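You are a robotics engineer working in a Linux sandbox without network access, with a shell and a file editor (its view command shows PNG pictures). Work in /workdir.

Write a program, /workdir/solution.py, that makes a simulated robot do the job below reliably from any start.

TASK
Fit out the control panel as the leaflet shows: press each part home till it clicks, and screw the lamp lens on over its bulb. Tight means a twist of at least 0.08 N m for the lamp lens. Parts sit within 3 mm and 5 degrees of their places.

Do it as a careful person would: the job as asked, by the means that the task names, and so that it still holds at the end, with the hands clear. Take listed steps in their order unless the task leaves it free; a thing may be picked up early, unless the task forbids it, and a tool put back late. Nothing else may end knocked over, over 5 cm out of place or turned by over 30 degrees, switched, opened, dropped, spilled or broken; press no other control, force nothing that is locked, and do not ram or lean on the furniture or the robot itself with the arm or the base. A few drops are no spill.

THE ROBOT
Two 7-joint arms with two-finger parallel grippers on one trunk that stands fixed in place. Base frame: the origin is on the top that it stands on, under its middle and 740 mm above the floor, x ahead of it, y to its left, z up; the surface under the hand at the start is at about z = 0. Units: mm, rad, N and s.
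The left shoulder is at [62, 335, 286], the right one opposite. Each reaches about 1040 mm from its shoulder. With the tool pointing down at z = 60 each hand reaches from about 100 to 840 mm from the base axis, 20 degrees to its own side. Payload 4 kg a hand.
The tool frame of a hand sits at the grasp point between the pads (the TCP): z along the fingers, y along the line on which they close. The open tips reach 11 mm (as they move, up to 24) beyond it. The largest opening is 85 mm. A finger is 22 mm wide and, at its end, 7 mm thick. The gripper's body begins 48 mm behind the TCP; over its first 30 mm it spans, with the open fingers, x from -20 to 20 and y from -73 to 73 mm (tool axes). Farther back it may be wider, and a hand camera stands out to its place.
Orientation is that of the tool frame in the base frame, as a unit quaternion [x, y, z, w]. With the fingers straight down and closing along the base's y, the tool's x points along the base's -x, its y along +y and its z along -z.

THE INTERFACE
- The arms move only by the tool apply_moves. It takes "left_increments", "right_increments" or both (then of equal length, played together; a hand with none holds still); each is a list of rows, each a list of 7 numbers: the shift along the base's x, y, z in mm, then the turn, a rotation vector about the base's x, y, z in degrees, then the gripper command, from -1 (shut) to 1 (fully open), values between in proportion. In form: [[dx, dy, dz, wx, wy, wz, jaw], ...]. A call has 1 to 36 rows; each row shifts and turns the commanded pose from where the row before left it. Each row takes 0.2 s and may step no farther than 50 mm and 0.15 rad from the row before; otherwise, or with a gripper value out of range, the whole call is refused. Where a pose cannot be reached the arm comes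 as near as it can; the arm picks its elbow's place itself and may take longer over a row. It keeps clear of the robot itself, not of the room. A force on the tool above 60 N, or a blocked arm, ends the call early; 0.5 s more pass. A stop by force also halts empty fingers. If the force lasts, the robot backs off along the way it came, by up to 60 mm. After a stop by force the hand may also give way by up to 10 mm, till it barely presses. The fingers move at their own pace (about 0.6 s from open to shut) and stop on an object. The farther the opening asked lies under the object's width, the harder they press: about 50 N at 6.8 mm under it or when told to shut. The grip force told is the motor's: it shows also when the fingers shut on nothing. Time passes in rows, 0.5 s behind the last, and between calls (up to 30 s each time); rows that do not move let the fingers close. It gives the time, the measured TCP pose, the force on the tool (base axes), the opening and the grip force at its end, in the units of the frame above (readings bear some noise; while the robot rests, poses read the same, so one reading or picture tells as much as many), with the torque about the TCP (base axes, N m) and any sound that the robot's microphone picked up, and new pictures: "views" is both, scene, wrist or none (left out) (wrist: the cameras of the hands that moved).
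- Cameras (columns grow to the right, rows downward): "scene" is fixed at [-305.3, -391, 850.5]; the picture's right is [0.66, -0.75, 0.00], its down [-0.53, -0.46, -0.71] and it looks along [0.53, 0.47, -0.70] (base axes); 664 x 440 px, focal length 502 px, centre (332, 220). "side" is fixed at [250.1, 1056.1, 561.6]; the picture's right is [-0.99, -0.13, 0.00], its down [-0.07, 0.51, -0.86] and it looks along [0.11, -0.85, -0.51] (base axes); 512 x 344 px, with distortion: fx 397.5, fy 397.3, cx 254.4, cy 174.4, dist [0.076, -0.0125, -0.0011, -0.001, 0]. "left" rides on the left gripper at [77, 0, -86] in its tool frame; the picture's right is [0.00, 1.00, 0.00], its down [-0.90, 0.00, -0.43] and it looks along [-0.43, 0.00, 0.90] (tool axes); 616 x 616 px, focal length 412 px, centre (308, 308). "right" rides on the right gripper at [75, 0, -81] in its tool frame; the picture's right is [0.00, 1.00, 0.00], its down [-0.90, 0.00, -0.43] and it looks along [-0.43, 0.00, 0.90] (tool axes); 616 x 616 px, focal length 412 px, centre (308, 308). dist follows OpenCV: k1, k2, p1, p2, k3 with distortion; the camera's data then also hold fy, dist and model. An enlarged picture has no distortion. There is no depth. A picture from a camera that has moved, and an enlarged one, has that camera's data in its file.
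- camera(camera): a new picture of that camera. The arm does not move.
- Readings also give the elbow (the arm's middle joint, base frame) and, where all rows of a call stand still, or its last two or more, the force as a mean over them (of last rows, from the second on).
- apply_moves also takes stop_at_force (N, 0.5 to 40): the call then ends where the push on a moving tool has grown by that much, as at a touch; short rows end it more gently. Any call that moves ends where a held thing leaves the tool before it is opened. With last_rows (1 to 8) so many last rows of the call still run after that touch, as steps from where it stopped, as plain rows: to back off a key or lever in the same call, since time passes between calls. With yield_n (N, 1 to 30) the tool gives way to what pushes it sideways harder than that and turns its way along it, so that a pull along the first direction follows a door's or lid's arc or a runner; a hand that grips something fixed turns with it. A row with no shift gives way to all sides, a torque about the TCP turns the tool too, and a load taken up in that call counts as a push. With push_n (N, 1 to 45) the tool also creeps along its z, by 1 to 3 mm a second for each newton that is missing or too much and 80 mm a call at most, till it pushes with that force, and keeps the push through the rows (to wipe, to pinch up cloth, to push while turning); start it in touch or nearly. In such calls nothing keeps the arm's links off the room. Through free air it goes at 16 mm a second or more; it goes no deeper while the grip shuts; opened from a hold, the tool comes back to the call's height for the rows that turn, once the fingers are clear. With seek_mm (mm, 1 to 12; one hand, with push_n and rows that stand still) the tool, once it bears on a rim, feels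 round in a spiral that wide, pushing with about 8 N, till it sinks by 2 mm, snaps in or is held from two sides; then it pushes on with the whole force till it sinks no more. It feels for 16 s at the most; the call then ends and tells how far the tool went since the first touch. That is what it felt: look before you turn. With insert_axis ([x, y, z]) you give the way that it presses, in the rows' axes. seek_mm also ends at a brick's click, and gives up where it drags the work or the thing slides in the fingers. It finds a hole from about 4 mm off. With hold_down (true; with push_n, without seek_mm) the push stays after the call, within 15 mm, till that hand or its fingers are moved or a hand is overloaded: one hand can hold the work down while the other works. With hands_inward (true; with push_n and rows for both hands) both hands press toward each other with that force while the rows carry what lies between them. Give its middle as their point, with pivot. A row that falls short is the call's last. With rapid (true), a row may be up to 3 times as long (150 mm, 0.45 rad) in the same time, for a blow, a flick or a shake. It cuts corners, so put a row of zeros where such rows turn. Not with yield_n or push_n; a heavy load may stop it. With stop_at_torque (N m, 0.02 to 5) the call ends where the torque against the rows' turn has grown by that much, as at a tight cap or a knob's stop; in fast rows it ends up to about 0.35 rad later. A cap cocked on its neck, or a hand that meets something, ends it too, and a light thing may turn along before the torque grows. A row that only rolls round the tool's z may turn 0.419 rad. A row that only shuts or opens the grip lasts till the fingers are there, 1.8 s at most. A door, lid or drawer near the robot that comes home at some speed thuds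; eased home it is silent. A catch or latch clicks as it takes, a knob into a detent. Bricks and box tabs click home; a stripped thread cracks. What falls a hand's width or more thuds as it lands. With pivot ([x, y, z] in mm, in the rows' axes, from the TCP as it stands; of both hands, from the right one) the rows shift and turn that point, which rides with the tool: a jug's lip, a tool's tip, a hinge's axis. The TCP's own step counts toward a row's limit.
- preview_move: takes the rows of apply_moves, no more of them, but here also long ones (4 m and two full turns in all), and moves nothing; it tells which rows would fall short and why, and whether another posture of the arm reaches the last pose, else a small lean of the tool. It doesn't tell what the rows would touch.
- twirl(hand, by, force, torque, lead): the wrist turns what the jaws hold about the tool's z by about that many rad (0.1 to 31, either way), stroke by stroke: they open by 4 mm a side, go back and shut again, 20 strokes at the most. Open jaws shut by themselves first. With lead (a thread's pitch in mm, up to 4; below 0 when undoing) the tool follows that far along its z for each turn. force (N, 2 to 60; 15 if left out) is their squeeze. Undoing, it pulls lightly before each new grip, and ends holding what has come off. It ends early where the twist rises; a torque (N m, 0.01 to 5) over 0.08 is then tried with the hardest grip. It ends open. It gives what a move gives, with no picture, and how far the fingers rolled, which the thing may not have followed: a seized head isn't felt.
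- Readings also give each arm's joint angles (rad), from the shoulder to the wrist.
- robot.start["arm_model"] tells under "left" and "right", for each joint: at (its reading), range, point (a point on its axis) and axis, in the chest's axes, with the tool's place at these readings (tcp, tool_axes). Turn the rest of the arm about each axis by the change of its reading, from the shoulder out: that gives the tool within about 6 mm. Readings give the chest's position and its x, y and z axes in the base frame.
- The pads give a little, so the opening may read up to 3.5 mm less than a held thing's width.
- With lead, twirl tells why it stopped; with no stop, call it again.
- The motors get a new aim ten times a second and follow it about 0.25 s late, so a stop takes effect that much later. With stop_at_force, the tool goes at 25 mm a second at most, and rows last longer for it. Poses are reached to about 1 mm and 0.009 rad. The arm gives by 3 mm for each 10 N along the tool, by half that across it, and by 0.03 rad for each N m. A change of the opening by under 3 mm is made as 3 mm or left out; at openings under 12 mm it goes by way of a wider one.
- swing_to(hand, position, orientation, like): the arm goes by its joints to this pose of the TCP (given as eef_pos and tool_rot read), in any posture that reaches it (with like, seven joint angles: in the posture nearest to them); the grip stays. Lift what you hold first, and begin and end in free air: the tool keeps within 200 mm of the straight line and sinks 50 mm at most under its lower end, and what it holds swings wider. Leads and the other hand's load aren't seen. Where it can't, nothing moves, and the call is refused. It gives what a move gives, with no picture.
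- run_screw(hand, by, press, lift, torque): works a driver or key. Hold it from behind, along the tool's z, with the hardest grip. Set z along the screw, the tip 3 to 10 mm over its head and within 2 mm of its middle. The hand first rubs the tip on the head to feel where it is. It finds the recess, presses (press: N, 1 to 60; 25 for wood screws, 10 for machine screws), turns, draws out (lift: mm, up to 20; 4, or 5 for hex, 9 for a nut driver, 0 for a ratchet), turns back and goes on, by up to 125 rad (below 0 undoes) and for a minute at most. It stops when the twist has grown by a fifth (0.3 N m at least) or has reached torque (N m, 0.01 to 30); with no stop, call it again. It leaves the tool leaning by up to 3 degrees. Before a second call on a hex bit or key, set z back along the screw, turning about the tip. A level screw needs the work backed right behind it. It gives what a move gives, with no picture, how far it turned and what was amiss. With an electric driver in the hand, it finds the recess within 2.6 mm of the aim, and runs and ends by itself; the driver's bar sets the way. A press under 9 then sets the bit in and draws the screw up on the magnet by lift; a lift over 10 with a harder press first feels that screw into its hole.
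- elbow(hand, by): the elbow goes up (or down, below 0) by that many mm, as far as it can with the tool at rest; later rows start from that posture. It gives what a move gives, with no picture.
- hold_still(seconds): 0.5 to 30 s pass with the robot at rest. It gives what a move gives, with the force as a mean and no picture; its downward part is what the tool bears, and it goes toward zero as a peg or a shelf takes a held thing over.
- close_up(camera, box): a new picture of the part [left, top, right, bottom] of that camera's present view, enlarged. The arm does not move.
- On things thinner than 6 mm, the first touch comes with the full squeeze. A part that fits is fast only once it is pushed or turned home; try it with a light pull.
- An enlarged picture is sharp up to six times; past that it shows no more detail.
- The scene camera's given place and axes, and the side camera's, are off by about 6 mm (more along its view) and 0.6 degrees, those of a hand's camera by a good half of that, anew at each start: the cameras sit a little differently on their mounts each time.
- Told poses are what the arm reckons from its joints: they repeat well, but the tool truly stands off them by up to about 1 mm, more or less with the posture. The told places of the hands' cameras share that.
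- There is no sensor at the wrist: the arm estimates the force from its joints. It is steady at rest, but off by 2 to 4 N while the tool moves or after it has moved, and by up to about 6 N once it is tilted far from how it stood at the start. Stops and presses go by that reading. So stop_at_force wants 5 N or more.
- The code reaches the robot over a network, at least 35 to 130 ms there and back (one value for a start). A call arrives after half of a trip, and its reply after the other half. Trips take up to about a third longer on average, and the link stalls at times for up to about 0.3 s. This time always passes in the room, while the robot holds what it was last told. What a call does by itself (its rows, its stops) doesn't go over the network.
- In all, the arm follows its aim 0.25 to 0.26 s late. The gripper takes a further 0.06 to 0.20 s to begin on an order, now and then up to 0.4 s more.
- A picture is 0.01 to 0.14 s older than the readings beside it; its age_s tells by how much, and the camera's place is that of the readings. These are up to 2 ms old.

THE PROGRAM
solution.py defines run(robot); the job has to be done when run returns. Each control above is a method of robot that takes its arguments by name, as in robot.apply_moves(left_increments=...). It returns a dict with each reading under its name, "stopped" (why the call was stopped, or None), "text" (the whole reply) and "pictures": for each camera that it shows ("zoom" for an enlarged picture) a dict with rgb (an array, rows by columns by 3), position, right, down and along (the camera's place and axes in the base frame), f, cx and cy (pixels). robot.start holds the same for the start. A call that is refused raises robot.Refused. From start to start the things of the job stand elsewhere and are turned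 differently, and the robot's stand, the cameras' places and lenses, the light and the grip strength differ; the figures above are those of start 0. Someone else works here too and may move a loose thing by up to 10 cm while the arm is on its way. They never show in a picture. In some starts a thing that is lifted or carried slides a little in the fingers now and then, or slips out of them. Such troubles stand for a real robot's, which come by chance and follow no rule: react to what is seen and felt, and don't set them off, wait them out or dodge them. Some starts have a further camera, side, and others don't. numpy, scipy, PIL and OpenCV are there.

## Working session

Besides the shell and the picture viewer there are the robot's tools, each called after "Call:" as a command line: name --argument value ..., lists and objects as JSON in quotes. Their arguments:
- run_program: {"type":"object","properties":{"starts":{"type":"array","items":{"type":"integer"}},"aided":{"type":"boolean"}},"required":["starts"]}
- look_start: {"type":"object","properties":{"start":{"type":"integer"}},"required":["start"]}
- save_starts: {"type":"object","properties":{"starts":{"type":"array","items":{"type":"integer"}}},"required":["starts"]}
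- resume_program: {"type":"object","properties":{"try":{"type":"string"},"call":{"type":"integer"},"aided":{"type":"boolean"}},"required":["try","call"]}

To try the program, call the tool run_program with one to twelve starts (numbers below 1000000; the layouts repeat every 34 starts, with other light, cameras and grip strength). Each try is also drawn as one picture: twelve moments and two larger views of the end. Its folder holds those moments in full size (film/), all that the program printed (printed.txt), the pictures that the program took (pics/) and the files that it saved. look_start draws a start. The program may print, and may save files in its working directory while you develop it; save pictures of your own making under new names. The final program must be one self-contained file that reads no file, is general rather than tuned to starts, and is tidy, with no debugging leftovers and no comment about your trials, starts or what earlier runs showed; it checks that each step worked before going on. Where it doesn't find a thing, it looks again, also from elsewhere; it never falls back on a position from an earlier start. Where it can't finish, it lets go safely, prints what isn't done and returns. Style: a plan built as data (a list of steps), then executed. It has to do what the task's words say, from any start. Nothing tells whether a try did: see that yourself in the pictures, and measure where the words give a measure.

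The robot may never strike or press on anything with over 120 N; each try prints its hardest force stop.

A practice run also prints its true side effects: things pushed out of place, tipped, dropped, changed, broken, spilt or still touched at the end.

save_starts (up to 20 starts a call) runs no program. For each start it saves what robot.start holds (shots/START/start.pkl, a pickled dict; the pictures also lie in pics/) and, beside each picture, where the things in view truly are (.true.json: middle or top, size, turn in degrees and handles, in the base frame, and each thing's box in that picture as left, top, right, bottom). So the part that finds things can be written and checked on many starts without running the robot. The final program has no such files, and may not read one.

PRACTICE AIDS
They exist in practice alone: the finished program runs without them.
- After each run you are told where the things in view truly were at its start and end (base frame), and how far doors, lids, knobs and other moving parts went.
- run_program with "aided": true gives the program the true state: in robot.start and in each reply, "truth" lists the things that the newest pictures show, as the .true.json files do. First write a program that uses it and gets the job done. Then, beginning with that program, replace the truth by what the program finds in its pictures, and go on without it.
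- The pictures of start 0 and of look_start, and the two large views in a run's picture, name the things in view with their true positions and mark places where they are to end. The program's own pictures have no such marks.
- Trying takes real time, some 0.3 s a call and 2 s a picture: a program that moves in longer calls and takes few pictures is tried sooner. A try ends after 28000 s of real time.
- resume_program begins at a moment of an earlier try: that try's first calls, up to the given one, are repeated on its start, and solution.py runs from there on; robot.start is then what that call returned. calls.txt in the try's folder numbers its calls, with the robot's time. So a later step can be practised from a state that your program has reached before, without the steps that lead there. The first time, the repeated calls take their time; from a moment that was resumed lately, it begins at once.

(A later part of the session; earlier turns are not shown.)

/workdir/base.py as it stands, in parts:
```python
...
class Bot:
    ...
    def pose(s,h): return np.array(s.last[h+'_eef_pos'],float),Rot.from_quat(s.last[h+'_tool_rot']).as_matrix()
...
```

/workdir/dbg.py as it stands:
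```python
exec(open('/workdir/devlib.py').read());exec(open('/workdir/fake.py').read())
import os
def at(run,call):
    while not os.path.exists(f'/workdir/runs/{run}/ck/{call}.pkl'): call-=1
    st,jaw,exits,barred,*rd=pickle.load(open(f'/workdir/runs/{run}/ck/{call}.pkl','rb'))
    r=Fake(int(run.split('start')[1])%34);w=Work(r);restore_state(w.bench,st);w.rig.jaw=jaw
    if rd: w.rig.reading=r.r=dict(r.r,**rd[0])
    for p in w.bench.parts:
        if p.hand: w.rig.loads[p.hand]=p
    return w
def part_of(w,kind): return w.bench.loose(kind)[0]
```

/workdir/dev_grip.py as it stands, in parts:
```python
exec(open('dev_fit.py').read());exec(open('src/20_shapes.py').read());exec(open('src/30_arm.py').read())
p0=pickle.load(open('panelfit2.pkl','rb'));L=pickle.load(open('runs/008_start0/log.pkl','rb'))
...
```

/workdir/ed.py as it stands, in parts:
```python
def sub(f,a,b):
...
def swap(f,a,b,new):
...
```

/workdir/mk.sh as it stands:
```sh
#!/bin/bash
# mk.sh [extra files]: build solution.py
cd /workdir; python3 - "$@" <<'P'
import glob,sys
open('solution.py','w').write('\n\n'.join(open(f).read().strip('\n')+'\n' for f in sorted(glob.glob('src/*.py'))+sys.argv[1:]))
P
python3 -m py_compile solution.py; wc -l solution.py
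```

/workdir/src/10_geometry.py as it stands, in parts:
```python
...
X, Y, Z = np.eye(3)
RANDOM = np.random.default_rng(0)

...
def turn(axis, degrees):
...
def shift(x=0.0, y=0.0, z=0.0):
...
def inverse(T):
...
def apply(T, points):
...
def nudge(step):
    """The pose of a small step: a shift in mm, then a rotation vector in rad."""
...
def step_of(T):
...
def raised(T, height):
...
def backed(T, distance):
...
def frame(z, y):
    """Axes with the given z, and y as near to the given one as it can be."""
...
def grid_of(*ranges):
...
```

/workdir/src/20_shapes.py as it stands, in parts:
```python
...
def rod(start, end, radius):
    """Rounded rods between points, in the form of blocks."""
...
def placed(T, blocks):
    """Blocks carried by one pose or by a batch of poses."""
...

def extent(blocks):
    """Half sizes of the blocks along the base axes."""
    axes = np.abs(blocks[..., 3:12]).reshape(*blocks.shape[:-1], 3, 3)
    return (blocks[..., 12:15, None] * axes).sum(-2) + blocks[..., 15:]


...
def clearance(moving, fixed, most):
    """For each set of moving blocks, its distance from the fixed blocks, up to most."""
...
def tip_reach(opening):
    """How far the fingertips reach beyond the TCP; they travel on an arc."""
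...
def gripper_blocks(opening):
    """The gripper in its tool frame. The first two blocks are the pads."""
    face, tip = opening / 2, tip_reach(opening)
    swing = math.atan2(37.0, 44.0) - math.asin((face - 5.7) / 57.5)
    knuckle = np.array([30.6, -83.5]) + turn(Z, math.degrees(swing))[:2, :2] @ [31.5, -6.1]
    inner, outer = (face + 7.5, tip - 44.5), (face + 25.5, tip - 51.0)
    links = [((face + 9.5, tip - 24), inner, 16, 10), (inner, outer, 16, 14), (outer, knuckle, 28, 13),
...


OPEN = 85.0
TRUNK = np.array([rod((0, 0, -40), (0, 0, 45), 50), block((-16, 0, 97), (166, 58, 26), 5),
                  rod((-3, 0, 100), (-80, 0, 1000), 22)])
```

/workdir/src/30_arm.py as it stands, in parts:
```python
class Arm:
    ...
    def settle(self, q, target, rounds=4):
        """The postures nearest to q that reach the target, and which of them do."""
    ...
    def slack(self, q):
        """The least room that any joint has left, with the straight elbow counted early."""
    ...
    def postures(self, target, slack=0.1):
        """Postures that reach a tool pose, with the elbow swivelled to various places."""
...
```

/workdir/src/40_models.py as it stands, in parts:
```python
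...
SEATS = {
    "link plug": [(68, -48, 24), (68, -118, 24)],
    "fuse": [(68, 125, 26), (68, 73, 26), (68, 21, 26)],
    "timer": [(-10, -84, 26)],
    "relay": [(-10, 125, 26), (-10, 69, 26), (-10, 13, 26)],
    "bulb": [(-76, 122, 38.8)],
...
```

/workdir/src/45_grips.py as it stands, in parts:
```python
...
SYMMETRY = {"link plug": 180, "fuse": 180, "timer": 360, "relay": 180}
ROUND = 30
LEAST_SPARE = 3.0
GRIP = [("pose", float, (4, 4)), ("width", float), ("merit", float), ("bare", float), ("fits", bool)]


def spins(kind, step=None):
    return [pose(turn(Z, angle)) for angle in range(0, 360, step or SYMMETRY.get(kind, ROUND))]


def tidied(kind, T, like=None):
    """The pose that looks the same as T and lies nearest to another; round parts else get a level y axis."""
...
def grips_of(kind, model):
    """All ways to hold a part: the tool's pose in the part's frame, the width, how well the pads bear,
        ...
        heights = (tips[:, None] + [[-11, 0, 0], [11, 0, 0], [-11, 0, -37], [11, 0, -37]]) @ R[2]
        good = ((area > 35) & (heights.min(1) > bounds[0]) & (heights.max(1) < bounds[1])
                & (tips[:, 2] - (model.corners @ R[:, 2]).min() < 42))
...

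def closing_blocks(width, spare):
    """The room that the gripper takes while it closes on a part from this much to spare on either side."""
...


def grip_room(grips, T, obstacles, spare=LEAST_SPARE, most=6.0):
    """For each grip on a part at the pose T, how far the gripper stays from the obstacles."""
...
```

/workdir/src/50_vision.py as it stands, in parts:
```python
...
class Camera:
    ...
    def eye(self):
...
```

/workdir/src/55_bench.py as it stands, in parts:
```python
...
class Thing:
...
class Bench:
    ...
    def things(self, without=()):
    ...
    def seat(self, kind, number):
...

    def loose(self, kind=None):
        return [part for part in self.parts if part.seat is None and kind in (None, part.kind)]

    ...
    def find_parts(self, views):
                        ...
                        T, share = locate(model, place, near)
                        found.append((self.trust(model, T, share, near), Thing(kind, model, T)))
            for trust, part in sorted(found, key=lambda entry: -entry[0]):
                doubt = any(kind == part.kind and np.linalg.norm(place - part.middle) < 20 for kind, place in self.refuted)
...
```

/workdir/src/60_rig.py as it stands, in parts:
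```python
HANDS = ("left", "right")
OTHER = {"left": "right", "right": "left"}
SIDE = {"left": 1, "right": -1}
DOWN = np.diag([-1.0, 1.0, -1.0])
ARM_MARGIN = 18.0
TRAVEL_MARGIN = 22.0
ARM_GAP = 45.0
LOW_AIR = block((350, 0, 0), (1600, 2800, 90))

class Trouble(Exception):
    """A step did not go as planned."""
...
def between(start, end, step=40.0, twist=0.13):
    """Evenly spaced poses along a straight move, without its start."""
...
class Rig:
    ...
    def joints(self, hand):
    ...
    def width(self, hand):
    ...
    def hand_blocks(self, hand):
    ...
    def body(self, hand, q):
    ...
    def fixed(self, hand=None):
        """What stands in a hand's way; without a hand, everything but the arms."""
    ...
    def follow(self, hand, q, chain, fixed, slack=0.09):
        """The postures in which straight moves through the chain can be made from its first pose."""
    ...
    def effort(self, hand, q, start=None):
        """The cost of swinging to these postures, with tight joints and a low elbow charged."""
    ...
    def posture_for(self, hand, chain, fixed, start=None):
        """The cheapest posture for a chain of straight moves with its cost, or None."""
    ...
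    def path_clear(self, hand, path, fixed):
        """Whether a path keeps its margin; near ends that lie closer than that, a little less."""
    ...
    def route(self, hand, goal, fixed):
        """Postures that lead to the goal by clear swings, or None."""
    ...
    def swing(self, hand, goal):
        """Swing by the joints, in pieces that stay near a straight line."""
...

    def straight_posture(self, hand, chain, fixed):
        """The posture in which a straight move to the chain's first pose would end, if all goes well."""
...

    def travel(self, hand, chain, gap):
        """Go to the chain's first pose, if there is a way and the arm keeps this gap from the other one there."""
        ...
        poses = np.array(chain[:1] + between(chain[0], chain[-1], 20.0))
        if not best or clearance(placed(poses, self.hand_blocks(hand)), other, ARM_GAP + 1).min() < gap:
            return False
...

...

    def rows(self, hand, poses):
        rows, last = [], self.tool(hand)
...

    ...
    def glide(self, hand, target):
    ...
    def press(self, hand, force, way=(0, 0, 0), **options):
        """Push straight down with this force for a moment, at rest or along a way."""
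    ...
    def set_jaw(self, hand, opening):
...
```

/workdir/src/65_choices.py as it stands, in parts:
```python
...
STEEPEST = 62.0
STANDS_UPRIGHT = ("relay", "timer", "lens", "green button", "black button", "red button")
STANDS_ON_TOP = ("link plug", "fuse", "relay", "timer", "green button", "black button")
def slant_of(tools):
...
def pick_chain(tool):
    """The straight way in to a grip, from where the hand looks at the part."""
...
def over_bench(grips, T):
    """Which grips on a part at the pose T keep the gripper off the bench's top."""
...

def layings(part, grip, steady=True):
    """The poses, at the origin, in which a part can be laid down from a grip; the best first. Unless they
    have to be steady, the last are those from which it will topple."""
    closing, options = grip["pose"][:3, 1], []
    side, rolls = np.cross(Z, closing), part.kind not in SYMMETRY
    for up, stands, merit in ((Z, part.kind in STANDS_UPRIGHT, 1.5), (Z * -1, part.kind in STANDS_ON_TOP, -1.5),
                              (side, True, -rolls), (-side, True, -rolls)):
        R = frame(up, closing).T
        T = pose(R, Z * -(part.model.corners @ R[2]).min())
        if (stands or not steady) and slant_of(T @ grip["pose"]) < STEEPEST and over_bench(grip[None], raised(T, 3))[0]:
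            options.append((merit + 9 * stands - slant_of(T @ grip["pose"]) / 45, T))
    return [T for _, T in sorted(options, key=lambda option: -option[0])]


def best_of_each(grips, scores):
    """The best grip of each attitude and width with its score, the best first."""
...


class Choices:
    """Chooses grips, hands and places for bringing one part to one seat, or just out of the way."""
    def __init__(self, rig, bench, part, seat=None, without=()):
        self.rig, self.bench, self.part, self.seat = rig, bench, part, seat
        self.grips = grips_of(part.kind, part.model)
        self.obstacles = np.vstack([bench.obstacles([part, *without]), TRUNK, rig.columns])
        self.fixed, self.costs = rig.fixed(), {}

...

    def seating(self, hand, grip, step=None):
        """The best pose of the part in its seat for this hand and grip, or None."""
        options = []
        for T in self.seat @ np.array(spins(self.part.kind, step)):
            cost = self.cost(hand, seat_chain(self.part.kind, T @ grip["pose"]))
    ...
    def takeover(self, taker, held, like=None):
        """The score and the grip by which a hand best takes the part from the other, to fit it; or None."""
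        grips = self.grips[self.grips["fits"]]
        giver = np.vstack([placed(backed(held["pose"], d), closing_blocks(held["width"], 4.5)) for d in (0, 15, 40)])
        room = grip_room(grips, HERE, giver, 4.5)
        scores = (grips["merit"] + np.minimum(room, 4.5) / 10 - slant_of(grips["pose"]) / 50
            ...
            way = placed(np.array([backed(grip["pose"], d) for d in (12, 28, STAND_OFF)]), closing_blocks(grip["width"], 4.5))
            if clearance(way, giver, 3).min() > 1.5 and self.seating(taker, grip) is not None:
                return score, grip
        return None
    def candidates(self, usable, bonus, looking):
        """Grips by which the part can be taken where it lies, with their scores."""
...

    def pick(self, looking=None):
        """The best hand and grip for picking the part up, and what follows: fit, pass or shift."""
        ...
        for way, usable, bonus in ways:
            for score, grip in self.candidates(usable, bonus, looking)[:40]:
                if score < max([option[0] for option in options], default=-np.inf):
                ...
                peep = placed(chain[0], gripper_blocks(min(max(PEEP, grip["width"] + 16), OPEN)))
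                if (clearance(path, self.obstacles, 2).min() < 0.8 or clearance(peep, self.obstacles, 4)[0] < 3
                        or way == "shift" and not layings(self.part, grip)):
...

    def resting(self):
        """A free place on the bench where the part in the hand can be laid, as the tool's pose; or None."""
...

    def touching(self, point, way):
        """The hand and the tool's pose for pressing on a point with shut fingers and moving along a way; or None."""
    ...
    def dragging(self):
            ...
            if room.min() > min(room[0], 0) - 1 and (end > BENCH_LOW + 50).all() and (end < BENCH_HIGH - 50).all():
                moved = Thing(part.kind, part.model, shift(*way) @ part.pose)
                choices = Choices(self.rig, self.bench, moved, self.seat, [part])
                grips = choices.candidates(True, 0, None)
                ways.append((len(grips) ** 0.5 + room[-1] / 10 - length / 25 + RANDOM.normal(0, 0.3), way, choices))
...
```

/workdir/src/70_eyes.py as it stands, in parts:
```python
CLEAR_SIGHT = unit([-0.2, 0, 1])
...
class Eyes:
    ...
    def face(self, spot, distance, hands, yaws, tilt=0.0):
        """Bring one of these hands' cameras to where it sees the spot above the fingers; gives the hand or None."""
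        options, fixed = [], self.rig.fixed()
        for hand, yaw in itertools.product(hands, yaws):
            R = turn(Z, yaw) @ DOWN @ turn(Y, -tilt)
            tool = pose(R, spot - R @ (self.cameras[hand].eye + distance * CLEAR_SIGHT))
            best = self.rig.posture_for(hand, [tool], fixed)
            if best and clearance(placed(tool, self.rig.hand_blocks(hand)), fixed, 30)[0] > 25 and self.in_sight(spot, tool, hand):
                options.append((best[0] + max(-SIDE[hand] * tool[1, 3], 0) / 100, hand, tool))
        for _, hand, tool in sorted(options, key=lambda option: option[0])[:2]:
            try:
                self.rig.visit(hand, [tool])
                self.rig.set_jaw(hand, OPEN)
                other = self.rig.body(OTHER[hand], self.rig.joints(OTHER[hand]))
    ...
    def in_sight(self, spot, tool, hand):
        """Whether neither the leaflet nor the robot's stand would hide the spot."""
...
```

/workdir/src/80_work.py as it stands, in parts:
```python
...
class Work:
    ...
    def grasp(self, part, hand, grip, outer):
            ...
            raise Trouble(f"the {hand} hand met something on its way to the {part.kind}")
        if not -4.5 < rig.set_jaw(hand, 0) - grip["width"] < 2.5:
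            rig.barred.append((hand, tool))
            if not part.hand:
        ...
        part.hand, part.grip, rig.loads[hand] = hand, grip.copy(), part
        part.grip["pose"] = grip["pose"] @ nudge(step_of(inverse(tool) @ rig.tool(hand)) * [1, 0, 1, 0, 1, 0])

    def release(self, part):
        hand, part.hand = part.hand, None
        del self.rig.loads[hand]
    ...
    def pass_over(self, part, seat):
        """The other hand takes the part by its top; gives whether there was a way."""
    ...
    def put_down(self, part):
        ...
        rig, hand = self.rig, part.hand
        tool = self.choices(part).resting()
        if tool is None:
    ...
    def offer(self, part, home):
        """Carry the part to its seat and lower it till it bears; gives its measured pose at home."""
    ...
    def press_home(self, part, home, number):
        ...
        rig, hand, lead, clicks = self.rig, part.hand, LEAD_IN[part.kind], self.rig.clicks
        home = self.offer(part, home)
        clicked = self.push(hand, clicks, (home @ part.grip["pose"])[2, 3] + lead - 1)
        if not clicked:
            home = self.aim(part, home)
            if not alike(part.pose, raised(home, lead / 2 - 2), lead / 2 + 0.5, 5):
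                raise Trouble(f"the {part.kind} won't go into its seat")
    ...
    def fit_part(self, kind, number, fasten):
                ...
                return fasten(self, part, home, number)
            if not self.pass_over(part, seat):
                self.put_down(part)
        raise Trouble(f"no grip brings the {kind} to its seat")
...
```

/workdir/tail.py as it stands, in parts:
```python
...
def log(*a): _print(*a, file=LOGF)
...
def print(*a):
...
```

```bash
cd /workdir && grep -n "^def \|^class " src/50_vision.py && sed -n '/^def centred/,$p' src/50_vision.py; sed -n 625,645p runs/018_start1/log.txt | cut -c1-220
```

```text
8:def spread_of(mm, degrees):
12:def screens(blocks):
18:class Camera:
37:class View(Camera):
146:def evidence(model, poses, view):
169:def judge(model, poses, views):
176:def climb(model, poses, views, spread, rounds=8, tries=24, axes=None, keep=1.0):
193:def outline(model, T, view):
213:def find_edges(model, T, view, reach):
235:def adjust(found, views, start, axes, spread, tolerances, state=None, mounts=False):
262:def fit(model, start, views, reaches, spread, axes=None, guess=None):
283:def centred(model, turns, middles):
287:def best_poses(model, poses, views, count):
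291:def sharpen(model, poses, views, reaches=(2, 1.5, 1, 0.6)):
298:def flipped(model, T, views):
304:def locate(model, middle, views, guesses=(), breadth=1):
317:def pinpoint(model, T, views):
329:def track(model, T, views, axes, spread):
def centred(model, turns, middles):
    return poses_of(turns, middles - turns @ model.middle)


def best_poses(model, poses, views, count):
    return poses[np.argsort(-judge(model, poses, views))[:count]]


def sharpen(model, poses, views, reaches=(2, 1.5, 1, 0.6)):
    """Fit the edges from several poses; gives the fit that explains most, and the share of its edges that show."""
    fits = [fit(model, T, views, reaches, spread_of(3, 8)) for T in poses]
    matched = [(share - 0.4) * sum(len(outline(model, T, view)[0]) for view in views) for T, share in fits]
    return fits[np.argmax(judge(model, np.array([T for T, _ in fits]), views) + 10 * np.array(matched))]


def flipped(model, T, views):
    """The best fit among the turns of a part that leave the bulk of it where it is."""
    turns = [R for R in CUBE_TURNS if np.abs(np.abs(R) @ model.size - model.size).max() < 2.5]
    return sharpen(model, [T @ about(model.middle, R) for R in turns], views, (1.5, 1, 0.6))


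def locate(model, middle, views, guesses=(), breadth=1):
    """The pose of a part that lies about at this place in any attitude, and the share of its edges that show."""
    lying = centred(model, LYING_TURNS, middle)
    lying[:, 2, 3] = -(LYING_TURNS[:, 2] @ model.corners.T).min(1)
    anyhow = centred(model, Rotation.from_quat(RANDOM.normal(size=(900, 4))).as_matrix(), middle)
    seeds = [best_poses(model, poses, views, 20) for poses in (anyhow, lying)]
    poses, _ = climb(model, np.vstack(seeds), views, spread_of(5, 12), 8, 16, keep=0.7 + 0.03 * breadth)
    first, _ = sharpen(model, [*poses[:breadth], *guesses], views, (4, 2.5, 1.5, 1))
    turned = centred(model, first[:3, :3] @ CUBE_TURNS, apply(first, model.middle))
    poses, _ = climb(model, np.vstack([turned, poses]), views, spread_of(2.5, 8), 7, 16, keep=0.75)
    return sharpen(model, [first, *poses[:2 + breadth // 2]], views)


def pinpoint(model, T, views):
    """Like locate, but again and again till the edges fit well or nothing better turns up."""
    start, share, same = T, 0, 0
    for _ in range(6):
        middle = apply(start if share < 0.5 else T, model.middle) + RANDOM.normal(0, 2, 3)
        T, better = flipped(model, locate(model, middle, views, [T], 6)[0], views)
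        same, share = same + 1 if better < share + 0.02 else 0, better
        if share > 0.84 - 0.12 * same:
            break
    return T, share


def track(model, T, views, axes, spread):
    """Follow a part that is expected at the pose T, give or take the spread; gives its pose and share of edges."""
    axes = pose(axes, apply(T, model.middle))
    poses, _ = climb(model, [T] * 6, views, 2 * spread, 8, 24, axes[:3, :3], 0.8)
    fits = [fit(model, T, views, (1.5, 1, 0.7, 0.6), spread, axes, guess) for guess in (T, poses[0])]
    return fits[int(fits[1][1] > fits[0][1] + 0.04)]
  [596 1044s] apply right d[0. 0. 0.] n1 jaw0  -> [399.6 129.2 118.7] F[-0. -1.  1.] w28.8/47  
  grasp lens right w29 merit 0.88 fits True slant 45 None
  [597 1045s] apply left d[0. 0. 0.] n1 jaw38  -> [400.2 149.9 115.1] F[1. 2. 1.] w38.4/0  
  [598 1046s] apply left d[ 0.  10.6 10.6] n3 jaw38 {'stop_at_force': 25} -> [400.2 160.7 125.2] F[1. 0. 1.] w38.4/0  
  [599 1048s] apply left d[ 0.1 38.7 39.3] n2 jaw38  -> [400.1 199.8 165.4] F[0. 1. 0.] w38.4/0  
  [600 1050s] apply right d[-156.3 -127.5   23.2] n7 jaw0  -> [244.5   1.4 142.6] F[ 2.  0. -1.] w28.8/47  
  [601 1051s] apply right d[ -1.3   0.3 -49. ] n2 jaw0  -> [241.6   1.8  92.4] F[ 1. -0. -1.] w28.8/46  
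  view 87 right [243.   2.  56.]
  inspect_held lens v[87] trust 1.01 share 0.85 moved [ 0.6  0.1 -0.2] turned 0.4 TRUTH off [ 1.1 -0.3  0.2] tilt 0/1 
  aim lens shift [ 0.6 -0.1  0.4] tool [243.3   1.4  55.2] slant 0
  [604 1053s] apply right d[ 1.3 -0.2 -6.4] n1 jaw0  -> [243.7   1.7  86.3] F[ 1. -0.  0.] w28.8/47  
  [605 1056s] apply right d[ -0.4  -0.3 -34.1] n18 jaw0 {'stop_at_force': 10} -> [243.9   1.7  63.5] F[1. 0. 0.] w28.8/47 stopped in row 16 (right hand): TOUCH; the commanded pose now  
!!! screw on the lens: the lens won't go over the bulb
  [607 1060s] apply right d[ 0.  0. 15.] n3 jaw0 {'stop_at_force': 25} -> [243.7   1.6  79.2] F[ 2. -1. -2.] w28.8/47  
  [608 1061s] apply right d[ 0.2  0.1 62.4] n2 jaw0  -> [244.1   2.  142.1] F[ 1. -1. -3.] w28.8/47  
  [609 1062s] apply right d[-1.4 -0.5 -0.3] n1 jaw0  -> [242.2   1.2 141.5] F[ 2. -0. -2.] w28.8/46  
  [610 1063s] apply right d[  0.5   0.3 -47.7] n2 jaw0  -> [243.    1.3  92.8] F[ 2.  1. -1.] w28.8/47  
  view 88 right [244.   2.  56.]
  inspect_held lens v[88] trust 1.01 share 0.85 moved [ 0.1  0.1 -0.2] turned 0.2 TRUTH off [ 1.  -0.5 -0.6] tilt 0/1 
  aim lens shift [ 0.6 -0.2  0.5] tool [243.2   1.2  55.4] slant 0
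  [613 1065s] apply right d[ 0.3  0.  -6.5] n1 jaw0  -> [242.7   1.6  86.4] F[ 1.  1. -1.] w28.8/46  
```

```bash
cd /workdir && cat > t_a.py <<'E'
exec(open('/workdir/dbg.py').read())
import re
L=open('/workdir/runs/018_start6/log.txt').read().split('\n')
i=[k for k,l in enumerate(L) if l.startswith('===== press in the bulb')][0]
print('\n'.join(l[:170] for l in L[i:i+6]))
w=at('018_start6',int(L[i].split('call')[-1]))
p=part_of(w,'bulb');print(p.middle,p.pose[:3,2])
E=w.eyes;rig=w.rig;fixed=rig.fixed()
for distance in (230,320):
  for hand in HANDS:
    out=[]
    for yaw in range(0,360,45):
        R=turn(Z,yaw)@DOWN
        tool=pose(R,p.middle-R@(E.cameras[hand].eye+distance*CLEAR_SIGHT))
        best=rig.posture_for(hand,[tool],fixed)
        out.append((yaw,best is not None,round(clearance(placed(tool,rig.hand_blocks(hand)),fixed,30)[0]),bool(E.in_sight(p.middle,tool,hand))))
    print(distance,hand,out)
E
python3 t_a.py
```

```text
===== press in the bulb cpu 61 call 410
 > pick_up bulb [ 169. -267.    9.] None
 > make_room bulb [ 169. -267.    9.] None
!!! press in the bulb: no room can be made at the bulb
 > pick_up bulb [ 169. -267.    9.] None
 > make_room bulb [ 169. -267.    9.] None
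[ 169.22 -267.46    8.57] [-0.84  0.53  0.07]
230 left [(0, True, 6, True), (45, True, 5, True), (90, True, 8, True), (135, True, -9, True), (180, False, -10, True), (225, False, -19, True), (270, False, -17, True), (315, True, 10, True)]
230 right [(0, False, 7, True), (45, False, 5, True), (90, False, 6, True), (135, False, -11, True), (180, False, -12, True), (225, False, -19, True), (270, False, -16, True), (315, False, 12, True)]
320 left [(0, True, 1, True), (45, True, -2, True), (90, True, 11, True), (135, True, -12, True), (180, True, 14, True), (225, True, 12, True), (270, True, -12, True), (315, True, -1, True)]
320 right [(0, True, 2, True), (45, True, -3, True), (90, True, 11, True), (135, True, -14, True), (180, True, 12, True), (225, True, 11, True), (270, True, -11, True), (315, True, 1, True)]
```

```bash
cd /workdir && grep -h -A3 "aim lens" runs/01[5-8]*/log.txt | grep -E "aim lens|TOUCH|twirl" | cut -c1-150; cat ed.py; sed -n '/def postures/,/^$/p' src/30_arm.py
```

```text
  aim lens shift [-0.2 -0.3 -0.1] tool [244.1 300.9  65.8] slant 2
  [3568 6423s] apply right d[  0.    0.8 -33.5] n17 jaw0 {'stop_at_force': 10} -> [243.8 301.1  71.1] F[ 2.  2. -2.] w28.8/50 stopped in row 17 (right
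  [3569 6472s] twirl right  {'by': 12, 'force': 15, 'torque': 0.14, 'lead': 1.5} -> [243.2 302.2  67.7] F[ 2.  2. -3.] w42.8/0  [('fingers rolled', 12
  aim lens shift [ 0.   0.9 -0.5] tool [246.1 301.7  57.1] slant 0
  [475 844s] apply right d[ -0.3  -0.2 -33.6] n17 jaw0 {'stop_at_force': 10} -> [246.4 301.8  61.9] F[1. 1. 1.] w28.8/50 stopped in row 17 (right hand
  [476 893s] twirl right  {'by': 12, 'force': 15, 'torque': 0.14, 'lead': 1.5} -> [243.7 301.5  59.4] F[ 1.  2. -0.] w42.8/0  [('fingers rolled', 12.0
  aim lens shift [ 0.7 -0.3  0.3] tool [243.9   1.2  55. ] slant 1
  [660 1190s] apply right d[  0.   -0.9 -33.8] n17 jaw0 {'stop_at_force': 10} -> [244.4   1.6  58.9] F[ 2. -1.  0.] w28.8/47 stopped in row 17 (right 
  [661 1239s] twirl right  {'by': 12, 'force': 15, 'torque': 0.14, 'lead': 1.5} -> [243.8   1.5  56.4] F[ 0. -1. -1.] w42.8/0  [('fingers rolled', 12.
  aim lens shift [-0.2  0.2 -0.1] tool [243.1 202.1  54.9] slant 1
  [542 943s] apply right d[ -0.4  -0.6 -34.3] n18 jaw0 {'stop_at_force': 10} -> [243.8 202.2  59. ] F[ 0. -1.  2.] w28.8/58 stopped in row 18 (right h
  [543 992s] twirl right  {'by': 12, 'force': 15, 'torque': 0.14, 'lead': 1.5} -> [243.5 202.1  56.9] F[ 1. -1.  1.] w42.4/0  [('fingers rolled', 12.0
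  aim lens shift [-0.5 -0.1  0.2] tool [243.6 -98.5  55. ] slant 0
  [619 1197s] apply left d[ -0.4   0.1 -34.3] n18 jaw0 {'stop_at_force': 10} -> [243.7 -98.1  59.3] F[-1.  3.  1.] w28.8/48 stopped in row 18 (left ha
  [620 1245s] twirl left  {'by': 12, 'force': 15, 'torque': 0.14, 'lead': 1.5} -> [243.5 -98.4  56.7] F[-1.  1.  1.] w42.8/0  [('fingers rolled', 12.0
  aim lens shift [ 0.6 -0.1  0.4] tool [243.3   1.4  55.2] slant 0
  [605 1056s] apply right d[ -0.4  -0.3 -34.1] n18 jaw0 {'stop_at_force': 10} -> [243.9   1.7  63.5] F[1. 0. 0.] w28.8/47 stopped in row 16 (right han
  aim lens shift [ 0.6 -0.2  0.5] tool [243.2   1.2  55.4] slant 0
  [614 1069s] apply right d[  0.5  -0.4 -34. ] n18 jaw0 {'stop_at_force': 10} -> [243.7   1.3  59.7] F[ 1. -1.  1.] w28.8/47 stopped in row 17 (right 
  [615 1117s] twirl right  {'by': 12, 'force': 15, 'torque': 0.14, 'lead': 1.5} -> [243.7   1.   57. ] F[ 2. -1. -1.] w42.8/0  [('fingers rolled', 12.
  aim lens shift [ 0.2 -0.2 -0.3] tool [243.9 101.3  56.2] slant 1
  [511 890s] apply left d[  0.8   0.3 -34.6] n18 jaw0 {'stop_at_force': 10} -> [244.  101.6  60.3] F[-1.  0.  1.] w28.8/61 stopped in row 17 (left han
  [512 938s] twirl left  {'by': 12, 'force': 15, 'torque': 0.14, 'lead': 1.5} -> [244.5 101.2  57.4] F[ 2.  2. -3.] w42.4/0  [('fingers rolled', 12.00
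  aim lens shift [ 0.   0.2 -0.1] tool [244.5  51.6  56.6] slant 0
  [519 913s] apply right d[ -0.3  -0.3 -34.1] n18 jaw0 {'stop_at_force': 10} -> [244.4  51.8  60.8] F[1. 0. 1.] w28.9/44 stopped in row 18 (right hand
  [520 970s] twirl right  {'by': 12, 'force': 15, 'torque': 0.14, 'lead': 1.5} -> [244.2  53.3  58.1] F[0. 1. 2.] w42.8/0  [('fingers rolled', 12.008)
def sub(f,a,b):
    f='/workdir/'+f;s=open(f).read(); assert s.count(a)==1,(f,a,s.count(a)); open(f,'w').write(s.replace(a,b))
def swap(f,a,b,new):
    f='/workdir/'+f;s=open(f).read();i=s.index(a);j=s.index(b,i+1) if b else len(s);open(f,'w').write(s[:i]+new+s[j:])
    def postures(self, target, slack=0.1):
        """Postures that reach a tool pose, with the elbow swivelled to various places."""
        upper, fore = self.points[3, 2] - self.points[1, 2], self.points[5, 2] - self.points[3, 2]
        wrist = target[:3, 3] - target[:3, 2] * (self.tool[2, 3] - self.points[5, 2])
        span = np.linalg.norm(wrist - self.shoulder)
        if not 235 < span < upper + fore - 3:
            return np.empty((0, 7))
        along = unit(wrist - self.shoulder)
        up = unit(Z - along * along[2] - 1e-3 * X)
        swivel = np.radians(np.arange(-90, 91, 15))[:, None]
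        side = up * np.cos(swivel) + np.cross(along, up) * np.sin(swivel)
        lift = math.acos((upper ** 2 + span ** 2 - fore ** 2) / (2 * upper * span))
        bend = math.acos((span ** 2 - upper ** 2 - fore ** 2) / (2 * upper * fore))
        link, hinge = along * math.cos(lift) + side * math.sin(lift), np.cross(side, along)
        shoulder = np.stack([np.cross(hinge, link), hinge, link], 2)
        hand = (shoulder @ turn(Y, math.degrees(bend))).swapaxes(1, 2) @ target[:3, :3] @ self.tool[:3, :3].T
        q = np.array([np.column_stack([a, np.full(len(a), bend), b])
                      for a in self.ball_angles(shoulder) for b in self.ball_angles(hand)])
        q = q.reshape(-1, 7) * self.signs
        q = q[self.slack(q) > slack - 0.06]
        if len(q):
            q, reached = self.settle(q, target)
            q = q[reached & (self.slack(q) > slack)]
        return q
```

```bash
cd /workdir && cat > t_x.py <<'E'
from ed import *
# grips
sub('src/45_grips.py','''("bare", float), ("fits", bool)]''','''("bare", float), ("fits", bool), ("rough", bool)]''')
sub('src/45_grips.py','''def spins(kind, step=None):
    return [pose(turn(Z, angle)) for angle in range(0, 360, step or SYMMETRY.get(kind, ROUND))]''','''def spins(kind):
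    return [pose(turn(Z, angle)) for angle in range(0, 360, SYMMETRY.get(kind, ROUND))]''')
sub('src/45_grips.py','''good = ((area > 35) & (heights''','''good = ((area > min(35, half * np.ptp(span))) & (heights''')
sub('src/45_grips.py','''def closing_blocks(''','''def grabs_of(model, T):
    """Rough grips from straight above, across whatever the part presents; they only serve to shift it."""
    corners, middle, grabs = apply(T, model.corners), apply(T, model.middle), []
    for yaw, aside, depth in itertools.product(range(0, 360, 15), (-4, 0, 4), (2.5, 4, 6, 9)):
        R = turn(Z, yaw) @ DOWN
        across = (corners - middle) @ R[:, 1]
        if (width := 2 * math.ceil(np.ptp(across) / 2)) < OPEN - 12:
            place = middle + R @ [aside, (across.max() + across.min()) / 2, depth - tip_reach(width)]
            grabs.append((inverse(T) @ pose(R, place), width, depth / 30 - abs(aside) / 40 - width / 100, 0, False, True))
    return np.array(grabs, GRIP)


def closing_blocks(''')
sub('src/60_rig.py','''DOWN = np.diag([-1.0, 1.0, -1.0])
''','')
sub('src/10_geometry.py','''RANDOM = np''','''DOWN = np.diag([-1.0, 1.0, -1.0])
RANDOM = np''')
# bench
sub('src/55_bench.py','Thing(kind, model, T)))\n            for trust','Thing(kind, model, tidied(kind, T))))\n            for trust')
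# choices
swap('src/65_choices.py','def layings(','def best_of_each','''def layings(part, grip, steady=True):
    """The poses, at the origin, in which a part can be laid down from a grip; the best first. Unless they
    have to be steady, the last are those from which it will topple."""
    closing, options = grip["pose"][:3, 1], []
    side, rolls = np.cross(Z, closing), part.kind not in SYMMETRY
    ups = ((Z, part.kind in STANDS_UPRIGHT, 1.5), (Z * -1, part.kind in STANDS_ON_TOP, -1.5), (side, True, -rolls), (-side, True, -rolls))
    for up, stands, merit in [(-grip["pose"][:3, 2], True, 0)] if grip["rough"] else ups:
        R = frame(up, closing).T
        T = pose(R, Z * -(part.model.corners @ R[2]).min())
        if (stands or not steady) and slant_of(T @ grip["pose"]) < STEEPEST and over_bench(grip[None], raised(T, 3))[0]:
            options.append((merit + 9 * stands - slant_of(T @ grip["pose"]) / 45, T))
    return [T for _, T in sorted(options, key=lambda option: -option[0])]


''')
sub('src/65_choices.py','''        self.grips = grips_of(part.kind, part.model)
''','''        self.grips = np.concatenate([grips_of(part.kind, part.model), grabs_of(part.model, part.pose)])
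''')
sub('src/65_choices.py','def seating(self, hand, grip, step=None):','def seating(self, hand, grip):')
sub('src/65_choices.py','spins(self.part.kind, step)','spins(self.part.kind)')
sub('src/65_choices.py','''            if clearance(way, giver, 3).min() > 1.5 and self.seating(taker, grip) is not None:
''','''            apart = clearance(way[:, -BULKY:], giver[BULKY_ROWS], 15).min() > 14 and clearance(way, giver, 3).min() > 1.5
            if apart and self.seating(taker, grip) is not None:
''')
sub('src/65_choices.py','''        giver = np.vstack([placed(backed(held["pose"], d), closing_blocks(held["width"], 4.5)) for d in (0, 15, 40)])
''','''        leaving = placed(np.array([backed(held["pose"], d) for d in (0, 15, 40)]), closing_blocks(held["width"], 4.5))
        giver, bulk = np.vstack(leaving), np.vstack(leaving[:, -BULKY:])
''')
sub('src/65_choices.py','giver[BULKY_ROWS]','bulk')
sub('src/20_shapes.py','''"""The gripper in its tool frame. The first two blocks are the pads."""''','''"""The gripper in its tool frame. The first two blocks are the pads, the last five its bulk."""''')
sub('src/20_shapes.py','OPEN = 85.0\n','OPEN, BULKY = 85.0, 5\n')
swap('src/65_choices.py','    def pick(self','            for score, grip in self.candidates(usable, bonus, looking)[:40]','''    def pick(self, looking=None, onward=False):
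        """The best hand and grip for picking the part up, and what follows: fit, pass or, unless the grip has to
        lead onward, a mere shift to another place."""
        bare, wide, rough, options = self.grips["bare"], self.grips["width"] > 26, self.grips["rough"], []
        ways = [] if onward else [("shift", ~rough, -0.6), ("shift", rough, -1.0)]
        if self.seat is not None:
            camera_in_way = self.grips["pose"][:, 2, 0] > 0.3
            spared = np.where(wide, 0.7 + np.clip(bare, -5, 20) / 70, np.minimum(bare, 20) / 20) - 0.3 * camera_in_way
            ways = [("fit", self.grips["fits"], 1.0), ("pass", ((bare > 9) | wide) & ~rough, spared - 0.6)] + ways
        for way, usable, bonus in ways:
''')
sub('src/65_choices.py','clearance(peep, self.obstacles, 4)[0] < 3','clearance(peep, np.vstack([self.fixed, LOW_AIR]), 4)[0] < 3')
swap('src/65_choices.py','    def resting(self)','    def touching','''    def supposing(self, T):
        """The choices that there would be with the part at another pose."""
        return Choices(self.rig, self.bench, Thing(self.part.kind, self.part.model, T), self.seat, [self.part])

    def resting(self):
        """The tool's pose for laying the held part on a free place, best one from which it can go to its seat; or None."""
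        part, grip, found = self.part, self.part.grip, []
        spots = apply(self.bench.panel.pose, grid_of(range(-220, 240, 20), range(-500, 501, 20), [0]).reshape(-1, 3))
        free = clearance(rod(spots, spots + 80 * Z, 1)[:, None], self.obstacles, 75)
        merit = free / 25 - np.linalg.norm(spots - part.middle, axis=1) / 400 + RANDOM.normal(0, 0.15, len(spots))
        for arm in self.rig.arms.values():
            merit += 1.5 * (np.abs(np.linalg.norm((spots - arm.shoulder)[:, :2], axis=1) - 480) < 185)
        order = np.argsort(-merit)
        for spot, T in itertools.product(spots[order][free[order] > part.model.radius + 8][:25], layings(part, grip) or layings(part, grip, False)):
            options = []
            for yaw in range(0, 360, 45):
                laid = pose(turn(Z, yaw), spot) @ shift(*-apply(T, part.model.middle)[:2]) @ T
                if grip_room(grip[None], laid, self.obstacles, 8, 12)[0] > 10:
                    options.append((self.cost(part.hand, pick_chain(laid @ grip["pose"])) + RANDOM.uniform(0, 0.5), laid))
            for cost, laid in sorted(options, key=lambda option: option[0])[:2]:
                if np.isfinite(cost):
                    found.append(laid @ grip["pose"])
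                    if self.seat is None or self.supposing(laid).pick(onward=True):
                        return found[-1]
            if len(found) > 12:
                break
        return found[0] if found else None

''')
sub('src/65_choices.py','''                moved = Thing(part.kind, part.model, shift(*way) @ part.pose)
                choices = Choices(self.rig, self.bench, moved, self.seat, [part])
''','''                choices = self.supposing(shift(*way) @ part.pose)
''')
# work
sub('src/80_work.py','''        if not -4.5 < rig.set_jaw(hand, 0) - grip["width"] < 2.5:
''','''        if not (5 if grip["rough"] else grip["width"] - 4.5) < rig.set_jaw(hand, 0) < grip["width"] + 2.5:
''')
sub('src/80_work.py','''        part.grip["pose"] = grip["pose"] @ nudge(step_of(inverse(tool) @ rig.tool(hand)) * [1, 0, 1, 0, 1, 0])
''','''        part.grip["pose"] = grip["pose"] @ nudge(step_of(inverse(tool) @ rig.tool(hand)) * [1, 0, 1, 0, 1, 0])
        if grip["rough"]:
            part.grip["width"] = rig.width(hand)
''')
sub('src/80_work.py','tool = self.choices(part).resting()','tool = self.choices(part, self.bench.vacancy(part.kind)).resting()')
sub('src/55_bench.py','''    def loose(self''','''    def vacancy(self, kind):
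        """The first seat for this kind of part that is still empty."""
        taken = [part.seat for part in self.parts if part.kind == kind]
        return self.seat(kind, min(set(range(len(SEATS[kind]))) - set(taken)))

    def loose(self''')
sub('src/80_work.py','''            if not self.pass_over(part, seat):
''','''            if part.grip["rough"] or not self.pass_over(part, seat):
''')
sub('src/80_work.py','''        home = self.offer(part, home)
        if part.pose[2, 3] - home[2, 3] > 8:
            raise''','''        home = self.offer(part, home)
        if 7 < part.pose[2, 3] - home[2, 3] < 12:
            self.rig.press(part.hand, 8)
        if part.pose[2, 3] - home[2, 3] > 7:
            raise''')
# eyes
swap('src/70_eyes.py','        options, fixed = [], self.rig.fixed()','        for _, hand, tool in sorted(options','''        options, fixed = [], self.rig.fixed()
        for lean in (tilt, tilt - 35, tilt + 25):
            for hand, yaw in itertools.product(hands, yaws):
                R = turn(Z, yaw) @ DOWN @ turn(Y, -lean)
                tool = pose(R, spot - R @ (self.cameras[hand].eye + distance * CLEAR_SIGHT))
                free = clearance(placed(tool, self.rig.hand_blocks(hand)), np.vstack([fixed, LOW_AIR]), 30)[0] > 25
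                if free and self.in_sight(spot, tool, hand) and (best := self.rig.posture_for(hand, [tool], fixed)):
                    options.append((best[0] + max(-SIDE[hand] * tool[1, 3], 0) / 100, hand, tool))
            if options:
                break
''')
E
python3 t_x.py && grep -n "def face" -A24 src/70_eyes.py | head -5
```

```text
29:    def face(self, spot, distance, hands, yaws, tilt=0.0):
30-        """Bring one of these hands' cameras to where it sees the spot above the fingers; gives the hand or None."""
31-        options, fixed = [], self.rig.fixed()
32-        for lean in (tilt, tilt - 35, tilt + 25):
33-            for hand, yaw in itertools.product(hands, yaws):
```

```bash
cd /workdir && cat > t_x.py <<'E'
from ed import *
swap('src/60_rig.py','    def travel(self','    def rows(self','''    def travel(self, hand, chain, gap, shunned=()):
        """Go to the chain's first pose, if there is a way and a posture with this gap from the other arm and from
        the blocks that are shunned."""
        fixed, other = self.fixed(hand), np.vstack([self.body(OTHER[hand], self.joints(OTHER[hand]))[0], *shunned])
        poses = np.array(chain[:1] + between(chain[0], chain[-1], 20.0))
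        wide = np.vstack([fixed, grown(other, max(gap - ARM_MARGIN, 0))])
        best = self.posture_for(hand, chain, wide)
        if not best or clearance(placed(poses, self.hand_blocks(hand)), other, ARM_GAP + 1).min() < gap:
            return False
        end = self.straight_posture(hand, chain[0], fixed)
        if (len(self.follow(hand, end, chain, wide))
                and self.effort(hand, end, end[0])[0] < self.effort(hand, best[1][None], best[1])[0] + 0.6):
            self.glide(hand, chain[0])
            return True
        stops = self.route(hand, best[1], fixed)
        for stop in stops or []:
            self.swing(hand, stop)
        return bool(stops)

    def visit(self, hand, chain, meeting=False):
        """Go to the chain's first pose in a posture that allows straight moves through the rest. The other
        hand makes way, unless the two are to meet."""
        for attempt, gap in enumerate([-np.inf] if meeting else [ARM_GAP, ARM_GAP, ARM_GAP / 2]):
            try:
                if attempt:
                    self.park(OTHER[hand], chain, attempt - 1)
                if self.travel(hand, chain, gap):
                    return
            except Shortfall:
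                self.barred.pop()
        self.barred.append((hand, chain[-1]))
        raise Trouble(f"the {hand} hand finds no way to {np.round(chain[0][:3, 3])}")

    def park(self, hand, chain=(), attempt=0):
        """Put a hand aside, away from the other one and from where that one has to go."""
        fixed, busy, options = self.fixed(), [self.body(OTHER[hand], self.joints(OTHER[hand]))[0]], []
        if need := len(chain) and self.posture_for(OTHER[hand], chain, fixed):
            busy += [self.body(OTHER[hand], need[1])[0], *placed(np.array(chain), self.hand_blocks(OTHER[hand]))]
        for (rank, (x, y, z)), yaw in itertools.product(enumerate(PARKING), range(0, 360, 90)):
            target = pose(turn(Z, yaw) @ DOWN, (x, SIDE[hand] * y, z))
            if len(q := self.follow(hand, self.arms[hand].postures(target, 0.12), [target], fixed)):
                room = clearance(self.body(hand, q), np.vstack(busy), 150)
                cost = self.effort(hand, q) + rank * (0.5 - 0.7 * attempt) - room / 25 + np.maximum(ARM_GAP + 10 - room, 0) / 5
                options.append((cost.min(), target, np.clip(room[cost.argmin()] - 8, ARM_MARGIN, ARM_GAP + 10)))
        return any(self.travel(hand, [target], gap, busy) for _, target, gap in sorted(options, key=lambda option: option[0])[:5])

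''')
swap('src/60_rig.py','    def straight_posture','    def travel(self','''    def straight_posture(self, hand, goal, fixed):
        """The posture in which a straight move to the goal would end: a batch of one, or of none if the way is bad."""
        arm, path = self.arms[hand], [self.joints(hand)]
        for target in between(self.tool(hand), goal, 20.0, 0.1):
            q, good = arm.settle(path[-1], target, 2)
            if not good[0] or arm.slack(q[0]) < min(0.12, arm.slack(path[0])) or np.abs(q[0] - path[-1]).max() > 0.22:
                return q[:0]
            path.append(q[0])
        return q[:int(self.path_clear(hand, np.array(path), fixed))]

''')
sub('src/60_rig.py','other, ARM_GAP + 1).min() < gap','other, 2 * ARM_GAP).min() < gap')
sub('src/60_rig.py','LOW_AIR = ','PARKING = ((330, 560, 340), (130, 720, 380), (420, 380, 420), (-120, 640, 420), (-280, 480, 420))\nLOW_AIR = ')
sub('src/20_shapes.py','def extent(','''def grown(blocks, margin):
    return blocks + margin * np.eye(16)[15]


def extent(''')
E
python3 t_x.py && cat > t_a.py <<'E'
exec(open('/workdir/dbg.py').read())
import time
for run in ('018_start3','018_start6','018_start7'):
    L=open(f'/workdir/runs/{run}/log.txt').read().split('\n')
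    i=[k for k,l in enumerate(L) if l.startswith('===== press in the bulb')][0]
    w=at(run,int(L[i].split('call')[-1])+(12 if run[-1]!='6' else 0))
    p=part_of(w,'bulb');p.pose=tidied('bulb',p.pose);print(run,p.middle,p.pose[:3,2],p.hand)
    if p.hand: w.rig.loads.pop(p.hand);p.hand=None
    t=time.time();c=w.choices(p,w.bench.seat('bulb',0));r=c.pick();print(len(c.grips),time.time()-t)
    if r:
        print(r[0],r[2],r[1]['width'],r[1]['merit'],r[1]['rough'],slant_of(p.pose@r[1]['pose']),(p.pose@r[1]['pose'])[:3,3])
        p.hand,p.grip=r[0],r[1].copy();t=time.time();print('rest',w.choices(p,w.bench.seat('bulb',0)).resting()[:3,3],time.time()-t)
E
python3 t_a.py
```

```text
018_start3 [157.64 -39.68 144.79] [ 1.  0. -0.] right
53148 1.3793861865997314
left pass 9.0 0.23454855814859515 False 33.22244282807979 [130.96 -48.01 159.04]Traceback (most recent call last):
  File "/workdir/t_a.py", line 12, in <module>
    p.hand,p.grip=r[0],r[1].copy();t=time.time();print('rest',w.choices(p,w.bench.seat('bulb',0)).resting()[:3,3],time.time()-t)
                                                              ~~~~~~~~~~~~~~~~~~~~~~~~~~~~~~~~~~~~~~~~~~~~~^^^^^^
TypeError: 'NoneType' object is not subscriptable
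```

```bash
cd /workdir && cat > t_a.py <<'E'
exec(open('/workdir/dbg.py').read())
import time,re
for run in ('018_start3','018_start6','018_start7'):
    L=open(f'/workdir/runs/{run}/log.txt').read().split('\n')
    i=[k for k,l in enumerate(L) if l.startswith('===== press in the bulb')][0]
    js=[k for k in range(i,len(L)) if 'inspect bulb' in L[k]]
    for j in (js[0:1]+js[3:4]) or [i]:
        n=next(int(re.match(r'  \[(\d+)',l)[1]) for l in L[j:] if re.match(r'  \[(\d+)',l))
        w=at(run,n)
        p=part_of(w,'bulb');p.pose=tidied('bulb',p.pose);print(run,p.middle,p.pose[:3,2],p.hand)
        t=time.time();c=w.choices(p,w.bench.seat('bulb',0));r=c.pick();print(len(c.grips),time.time()-t)
        if r:
            print('  ',r[0],r[2],r[1]['width'],r[1]['merit'],r[1]['rough'],slant_of(p.pose@r[1]['pose']),(p.pose@r[1]['pose'])[:3,3])
            p.hand,p.grip=r[0],r[1].copy();t=time.time();print('   rest',w.choices(p,w.bench.seat('bulb',0)).resting()[:3,3],time.time()-t)
E
python3 t_a.py
```

```text
018_start3 [ 241.61 -454.86    7.11] [ 0.23 -0.97  0.01] None
53148 0.22106051445007324
   right shift 14.0 0.4341475531146237 False 14.168614097458056 [ 241.39 -453.89   28.2 ]
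   rest [138.77 -20.41  28.5 ] 0.5796792507171631
018_start3 [139.33 -40.09   7.1 ] [1.   0.   0.02] None
53148 0.45813465118408203
   right pass 9.0 0.23105703256733418 False 0.9673147380057702 [117.03 -40.18  27.21]
   rest [155.01  15.11  27.86] 0.6381430625915527
018_start6 [ 169.22 -267.46    8.57] [-0.84  0.53  0.07] None
53148 0.34268641471862793
   left pass 9.0 0.23105703256733418 False 3.7544776203707113 [ 188.86 -279.89   27.58]
   rest [374.95 174.17  27.74] 0.6740312576293945
018_start7 [ 363.31 -208.58   12.19] [-0.66  0.75  0.01] None
53148 0.2077162265777588
   right shift 24.0 -0.10666666666666666 True 0.00011462845226219627 [ 363.31 -211.68   32.34]
   rest [140.27 -36.21  27.47] 0.5551669597625732
018_start7 [ 363.16 -208.38   12.12] [-0.65  0.76  0.01] None
53148 0.22702741622924805
   right shift 24.0 -0.10666666666666666 True 0.00011463163174911908 [ 363.16 -211.49   32.28]
   rest [142.57   2.89  27.51] 0.6386415958404541
```

```bash
cd /workdir && python3 - <<'E'
from ed import *
sub('src/65_choices.py','''1)[:, None], self.obstacles, 75)
        merit = free / 25 -''','''1)[:, None], self.obstacles, 110)
        merit = np.sqrt(np.maximum(free, 0)) / 2 -''')
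E
cat > t_a.py <<'E'
exec(open('/workdir/dbg.py').read())
import time,re
run='018_start3'
L=open(f'/workdir/runs/{run}/log.txt').read().split('\n')
i=[k for k,l in enumerate(L) if l.startswith('===== press in the bulb')][0]
j=[k for k in range(i,len(L)) if 'inspect bulb' in L[k]][0]
n=next(int(re.match(r'  \[(\d+)',l)[1]) for l in L[j:] if re.match(r'  \[(\d+)',l))
w=at(run,n);p=part_of(w,'bulb')
c=w.choices(p,w.bench.seat('bulb',0))
print([(t.kind,t.middle.round()) for t in w.bench.things() if np.linalg.norm(t.middle-p.middle)<250])
for s,g in c.candidates(c.grips['bare']>9,0,None)[:8]:
    ch=pick_chain(p.pose@g['pose'])
    print(round(s,2),g['width'],g['bare'].round(1),g['pose'][2,0].round(2),slant_of(ch[1]).round(),[np.round(c.cost(h,ch),1) for h in HANDS],[(lambda t:t and round(t[0],2))(c.takeover(h,g)) for h in HANDS])
print(c.pick(onward=True)[::2])
E
python3 t_a.py
```

```text
[('holder', array([ 329., -331.,    9.])), ('red button', array([ 220., -226.,   14.])), ('green button', array([ 230., -320.,    9.])), ('bulb', array([ 242., -455.,    7.]))]
0.81 9.0 16.6 -1.0 1.0 [inf, inf] [0.86, 0.86]
0.81 9.0 16.6 1.0 1.0 [inf, inf] [0.86, 0.86]
0.79 14.0 10.9 1.0 1.0 [inf, inf] [None, None]
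0.79 14.0 10.9 -1.0 1.0 [inf, inf] [None, None]Traceback (most recent call last):
  File "/workdir/t_a.py", line 14, in <module>
    print(c.pick(onward=True)[::2])
          ~~~~~~~~~~~~~~~~~~~^^^^^
TypeError: 'NoneType' object is not subscriptable
```

```bash
cd /workdir && (for s in 0 7; do python3 dry.py $s; done) & (cd /workdir; python3 dry.py 3 runs/018_start3/ck/70.pkl; python3 dry.py 18); wait; cd /workdir; grep -h '!!!' dry/{0,7,3,18}/log.txt | cut -c1-150
```

```text
The panel is fitted out. | troubles 0 calls 387
3 sim 657 calls 387 cpu 32
The panel is fitted out. | troubles 0 calls 387
0 sim 702 calls 387 cpu 34
The panel is fitted out. | troubles 0 calls 417
7 sim 737 calls 417 cpu 38
The panel is fitted out. | troubles 0 calls 488
18 sim 912 calls 488 cpu 59
!!! The panel is fitted out.
!!! The panel is fitted out.
!!! The panel is fitted out.
!!! The panel is fitted out.
```

```bash
cd /workdir
./mk.sh tail.py
```

```text
2484 solution.py
```

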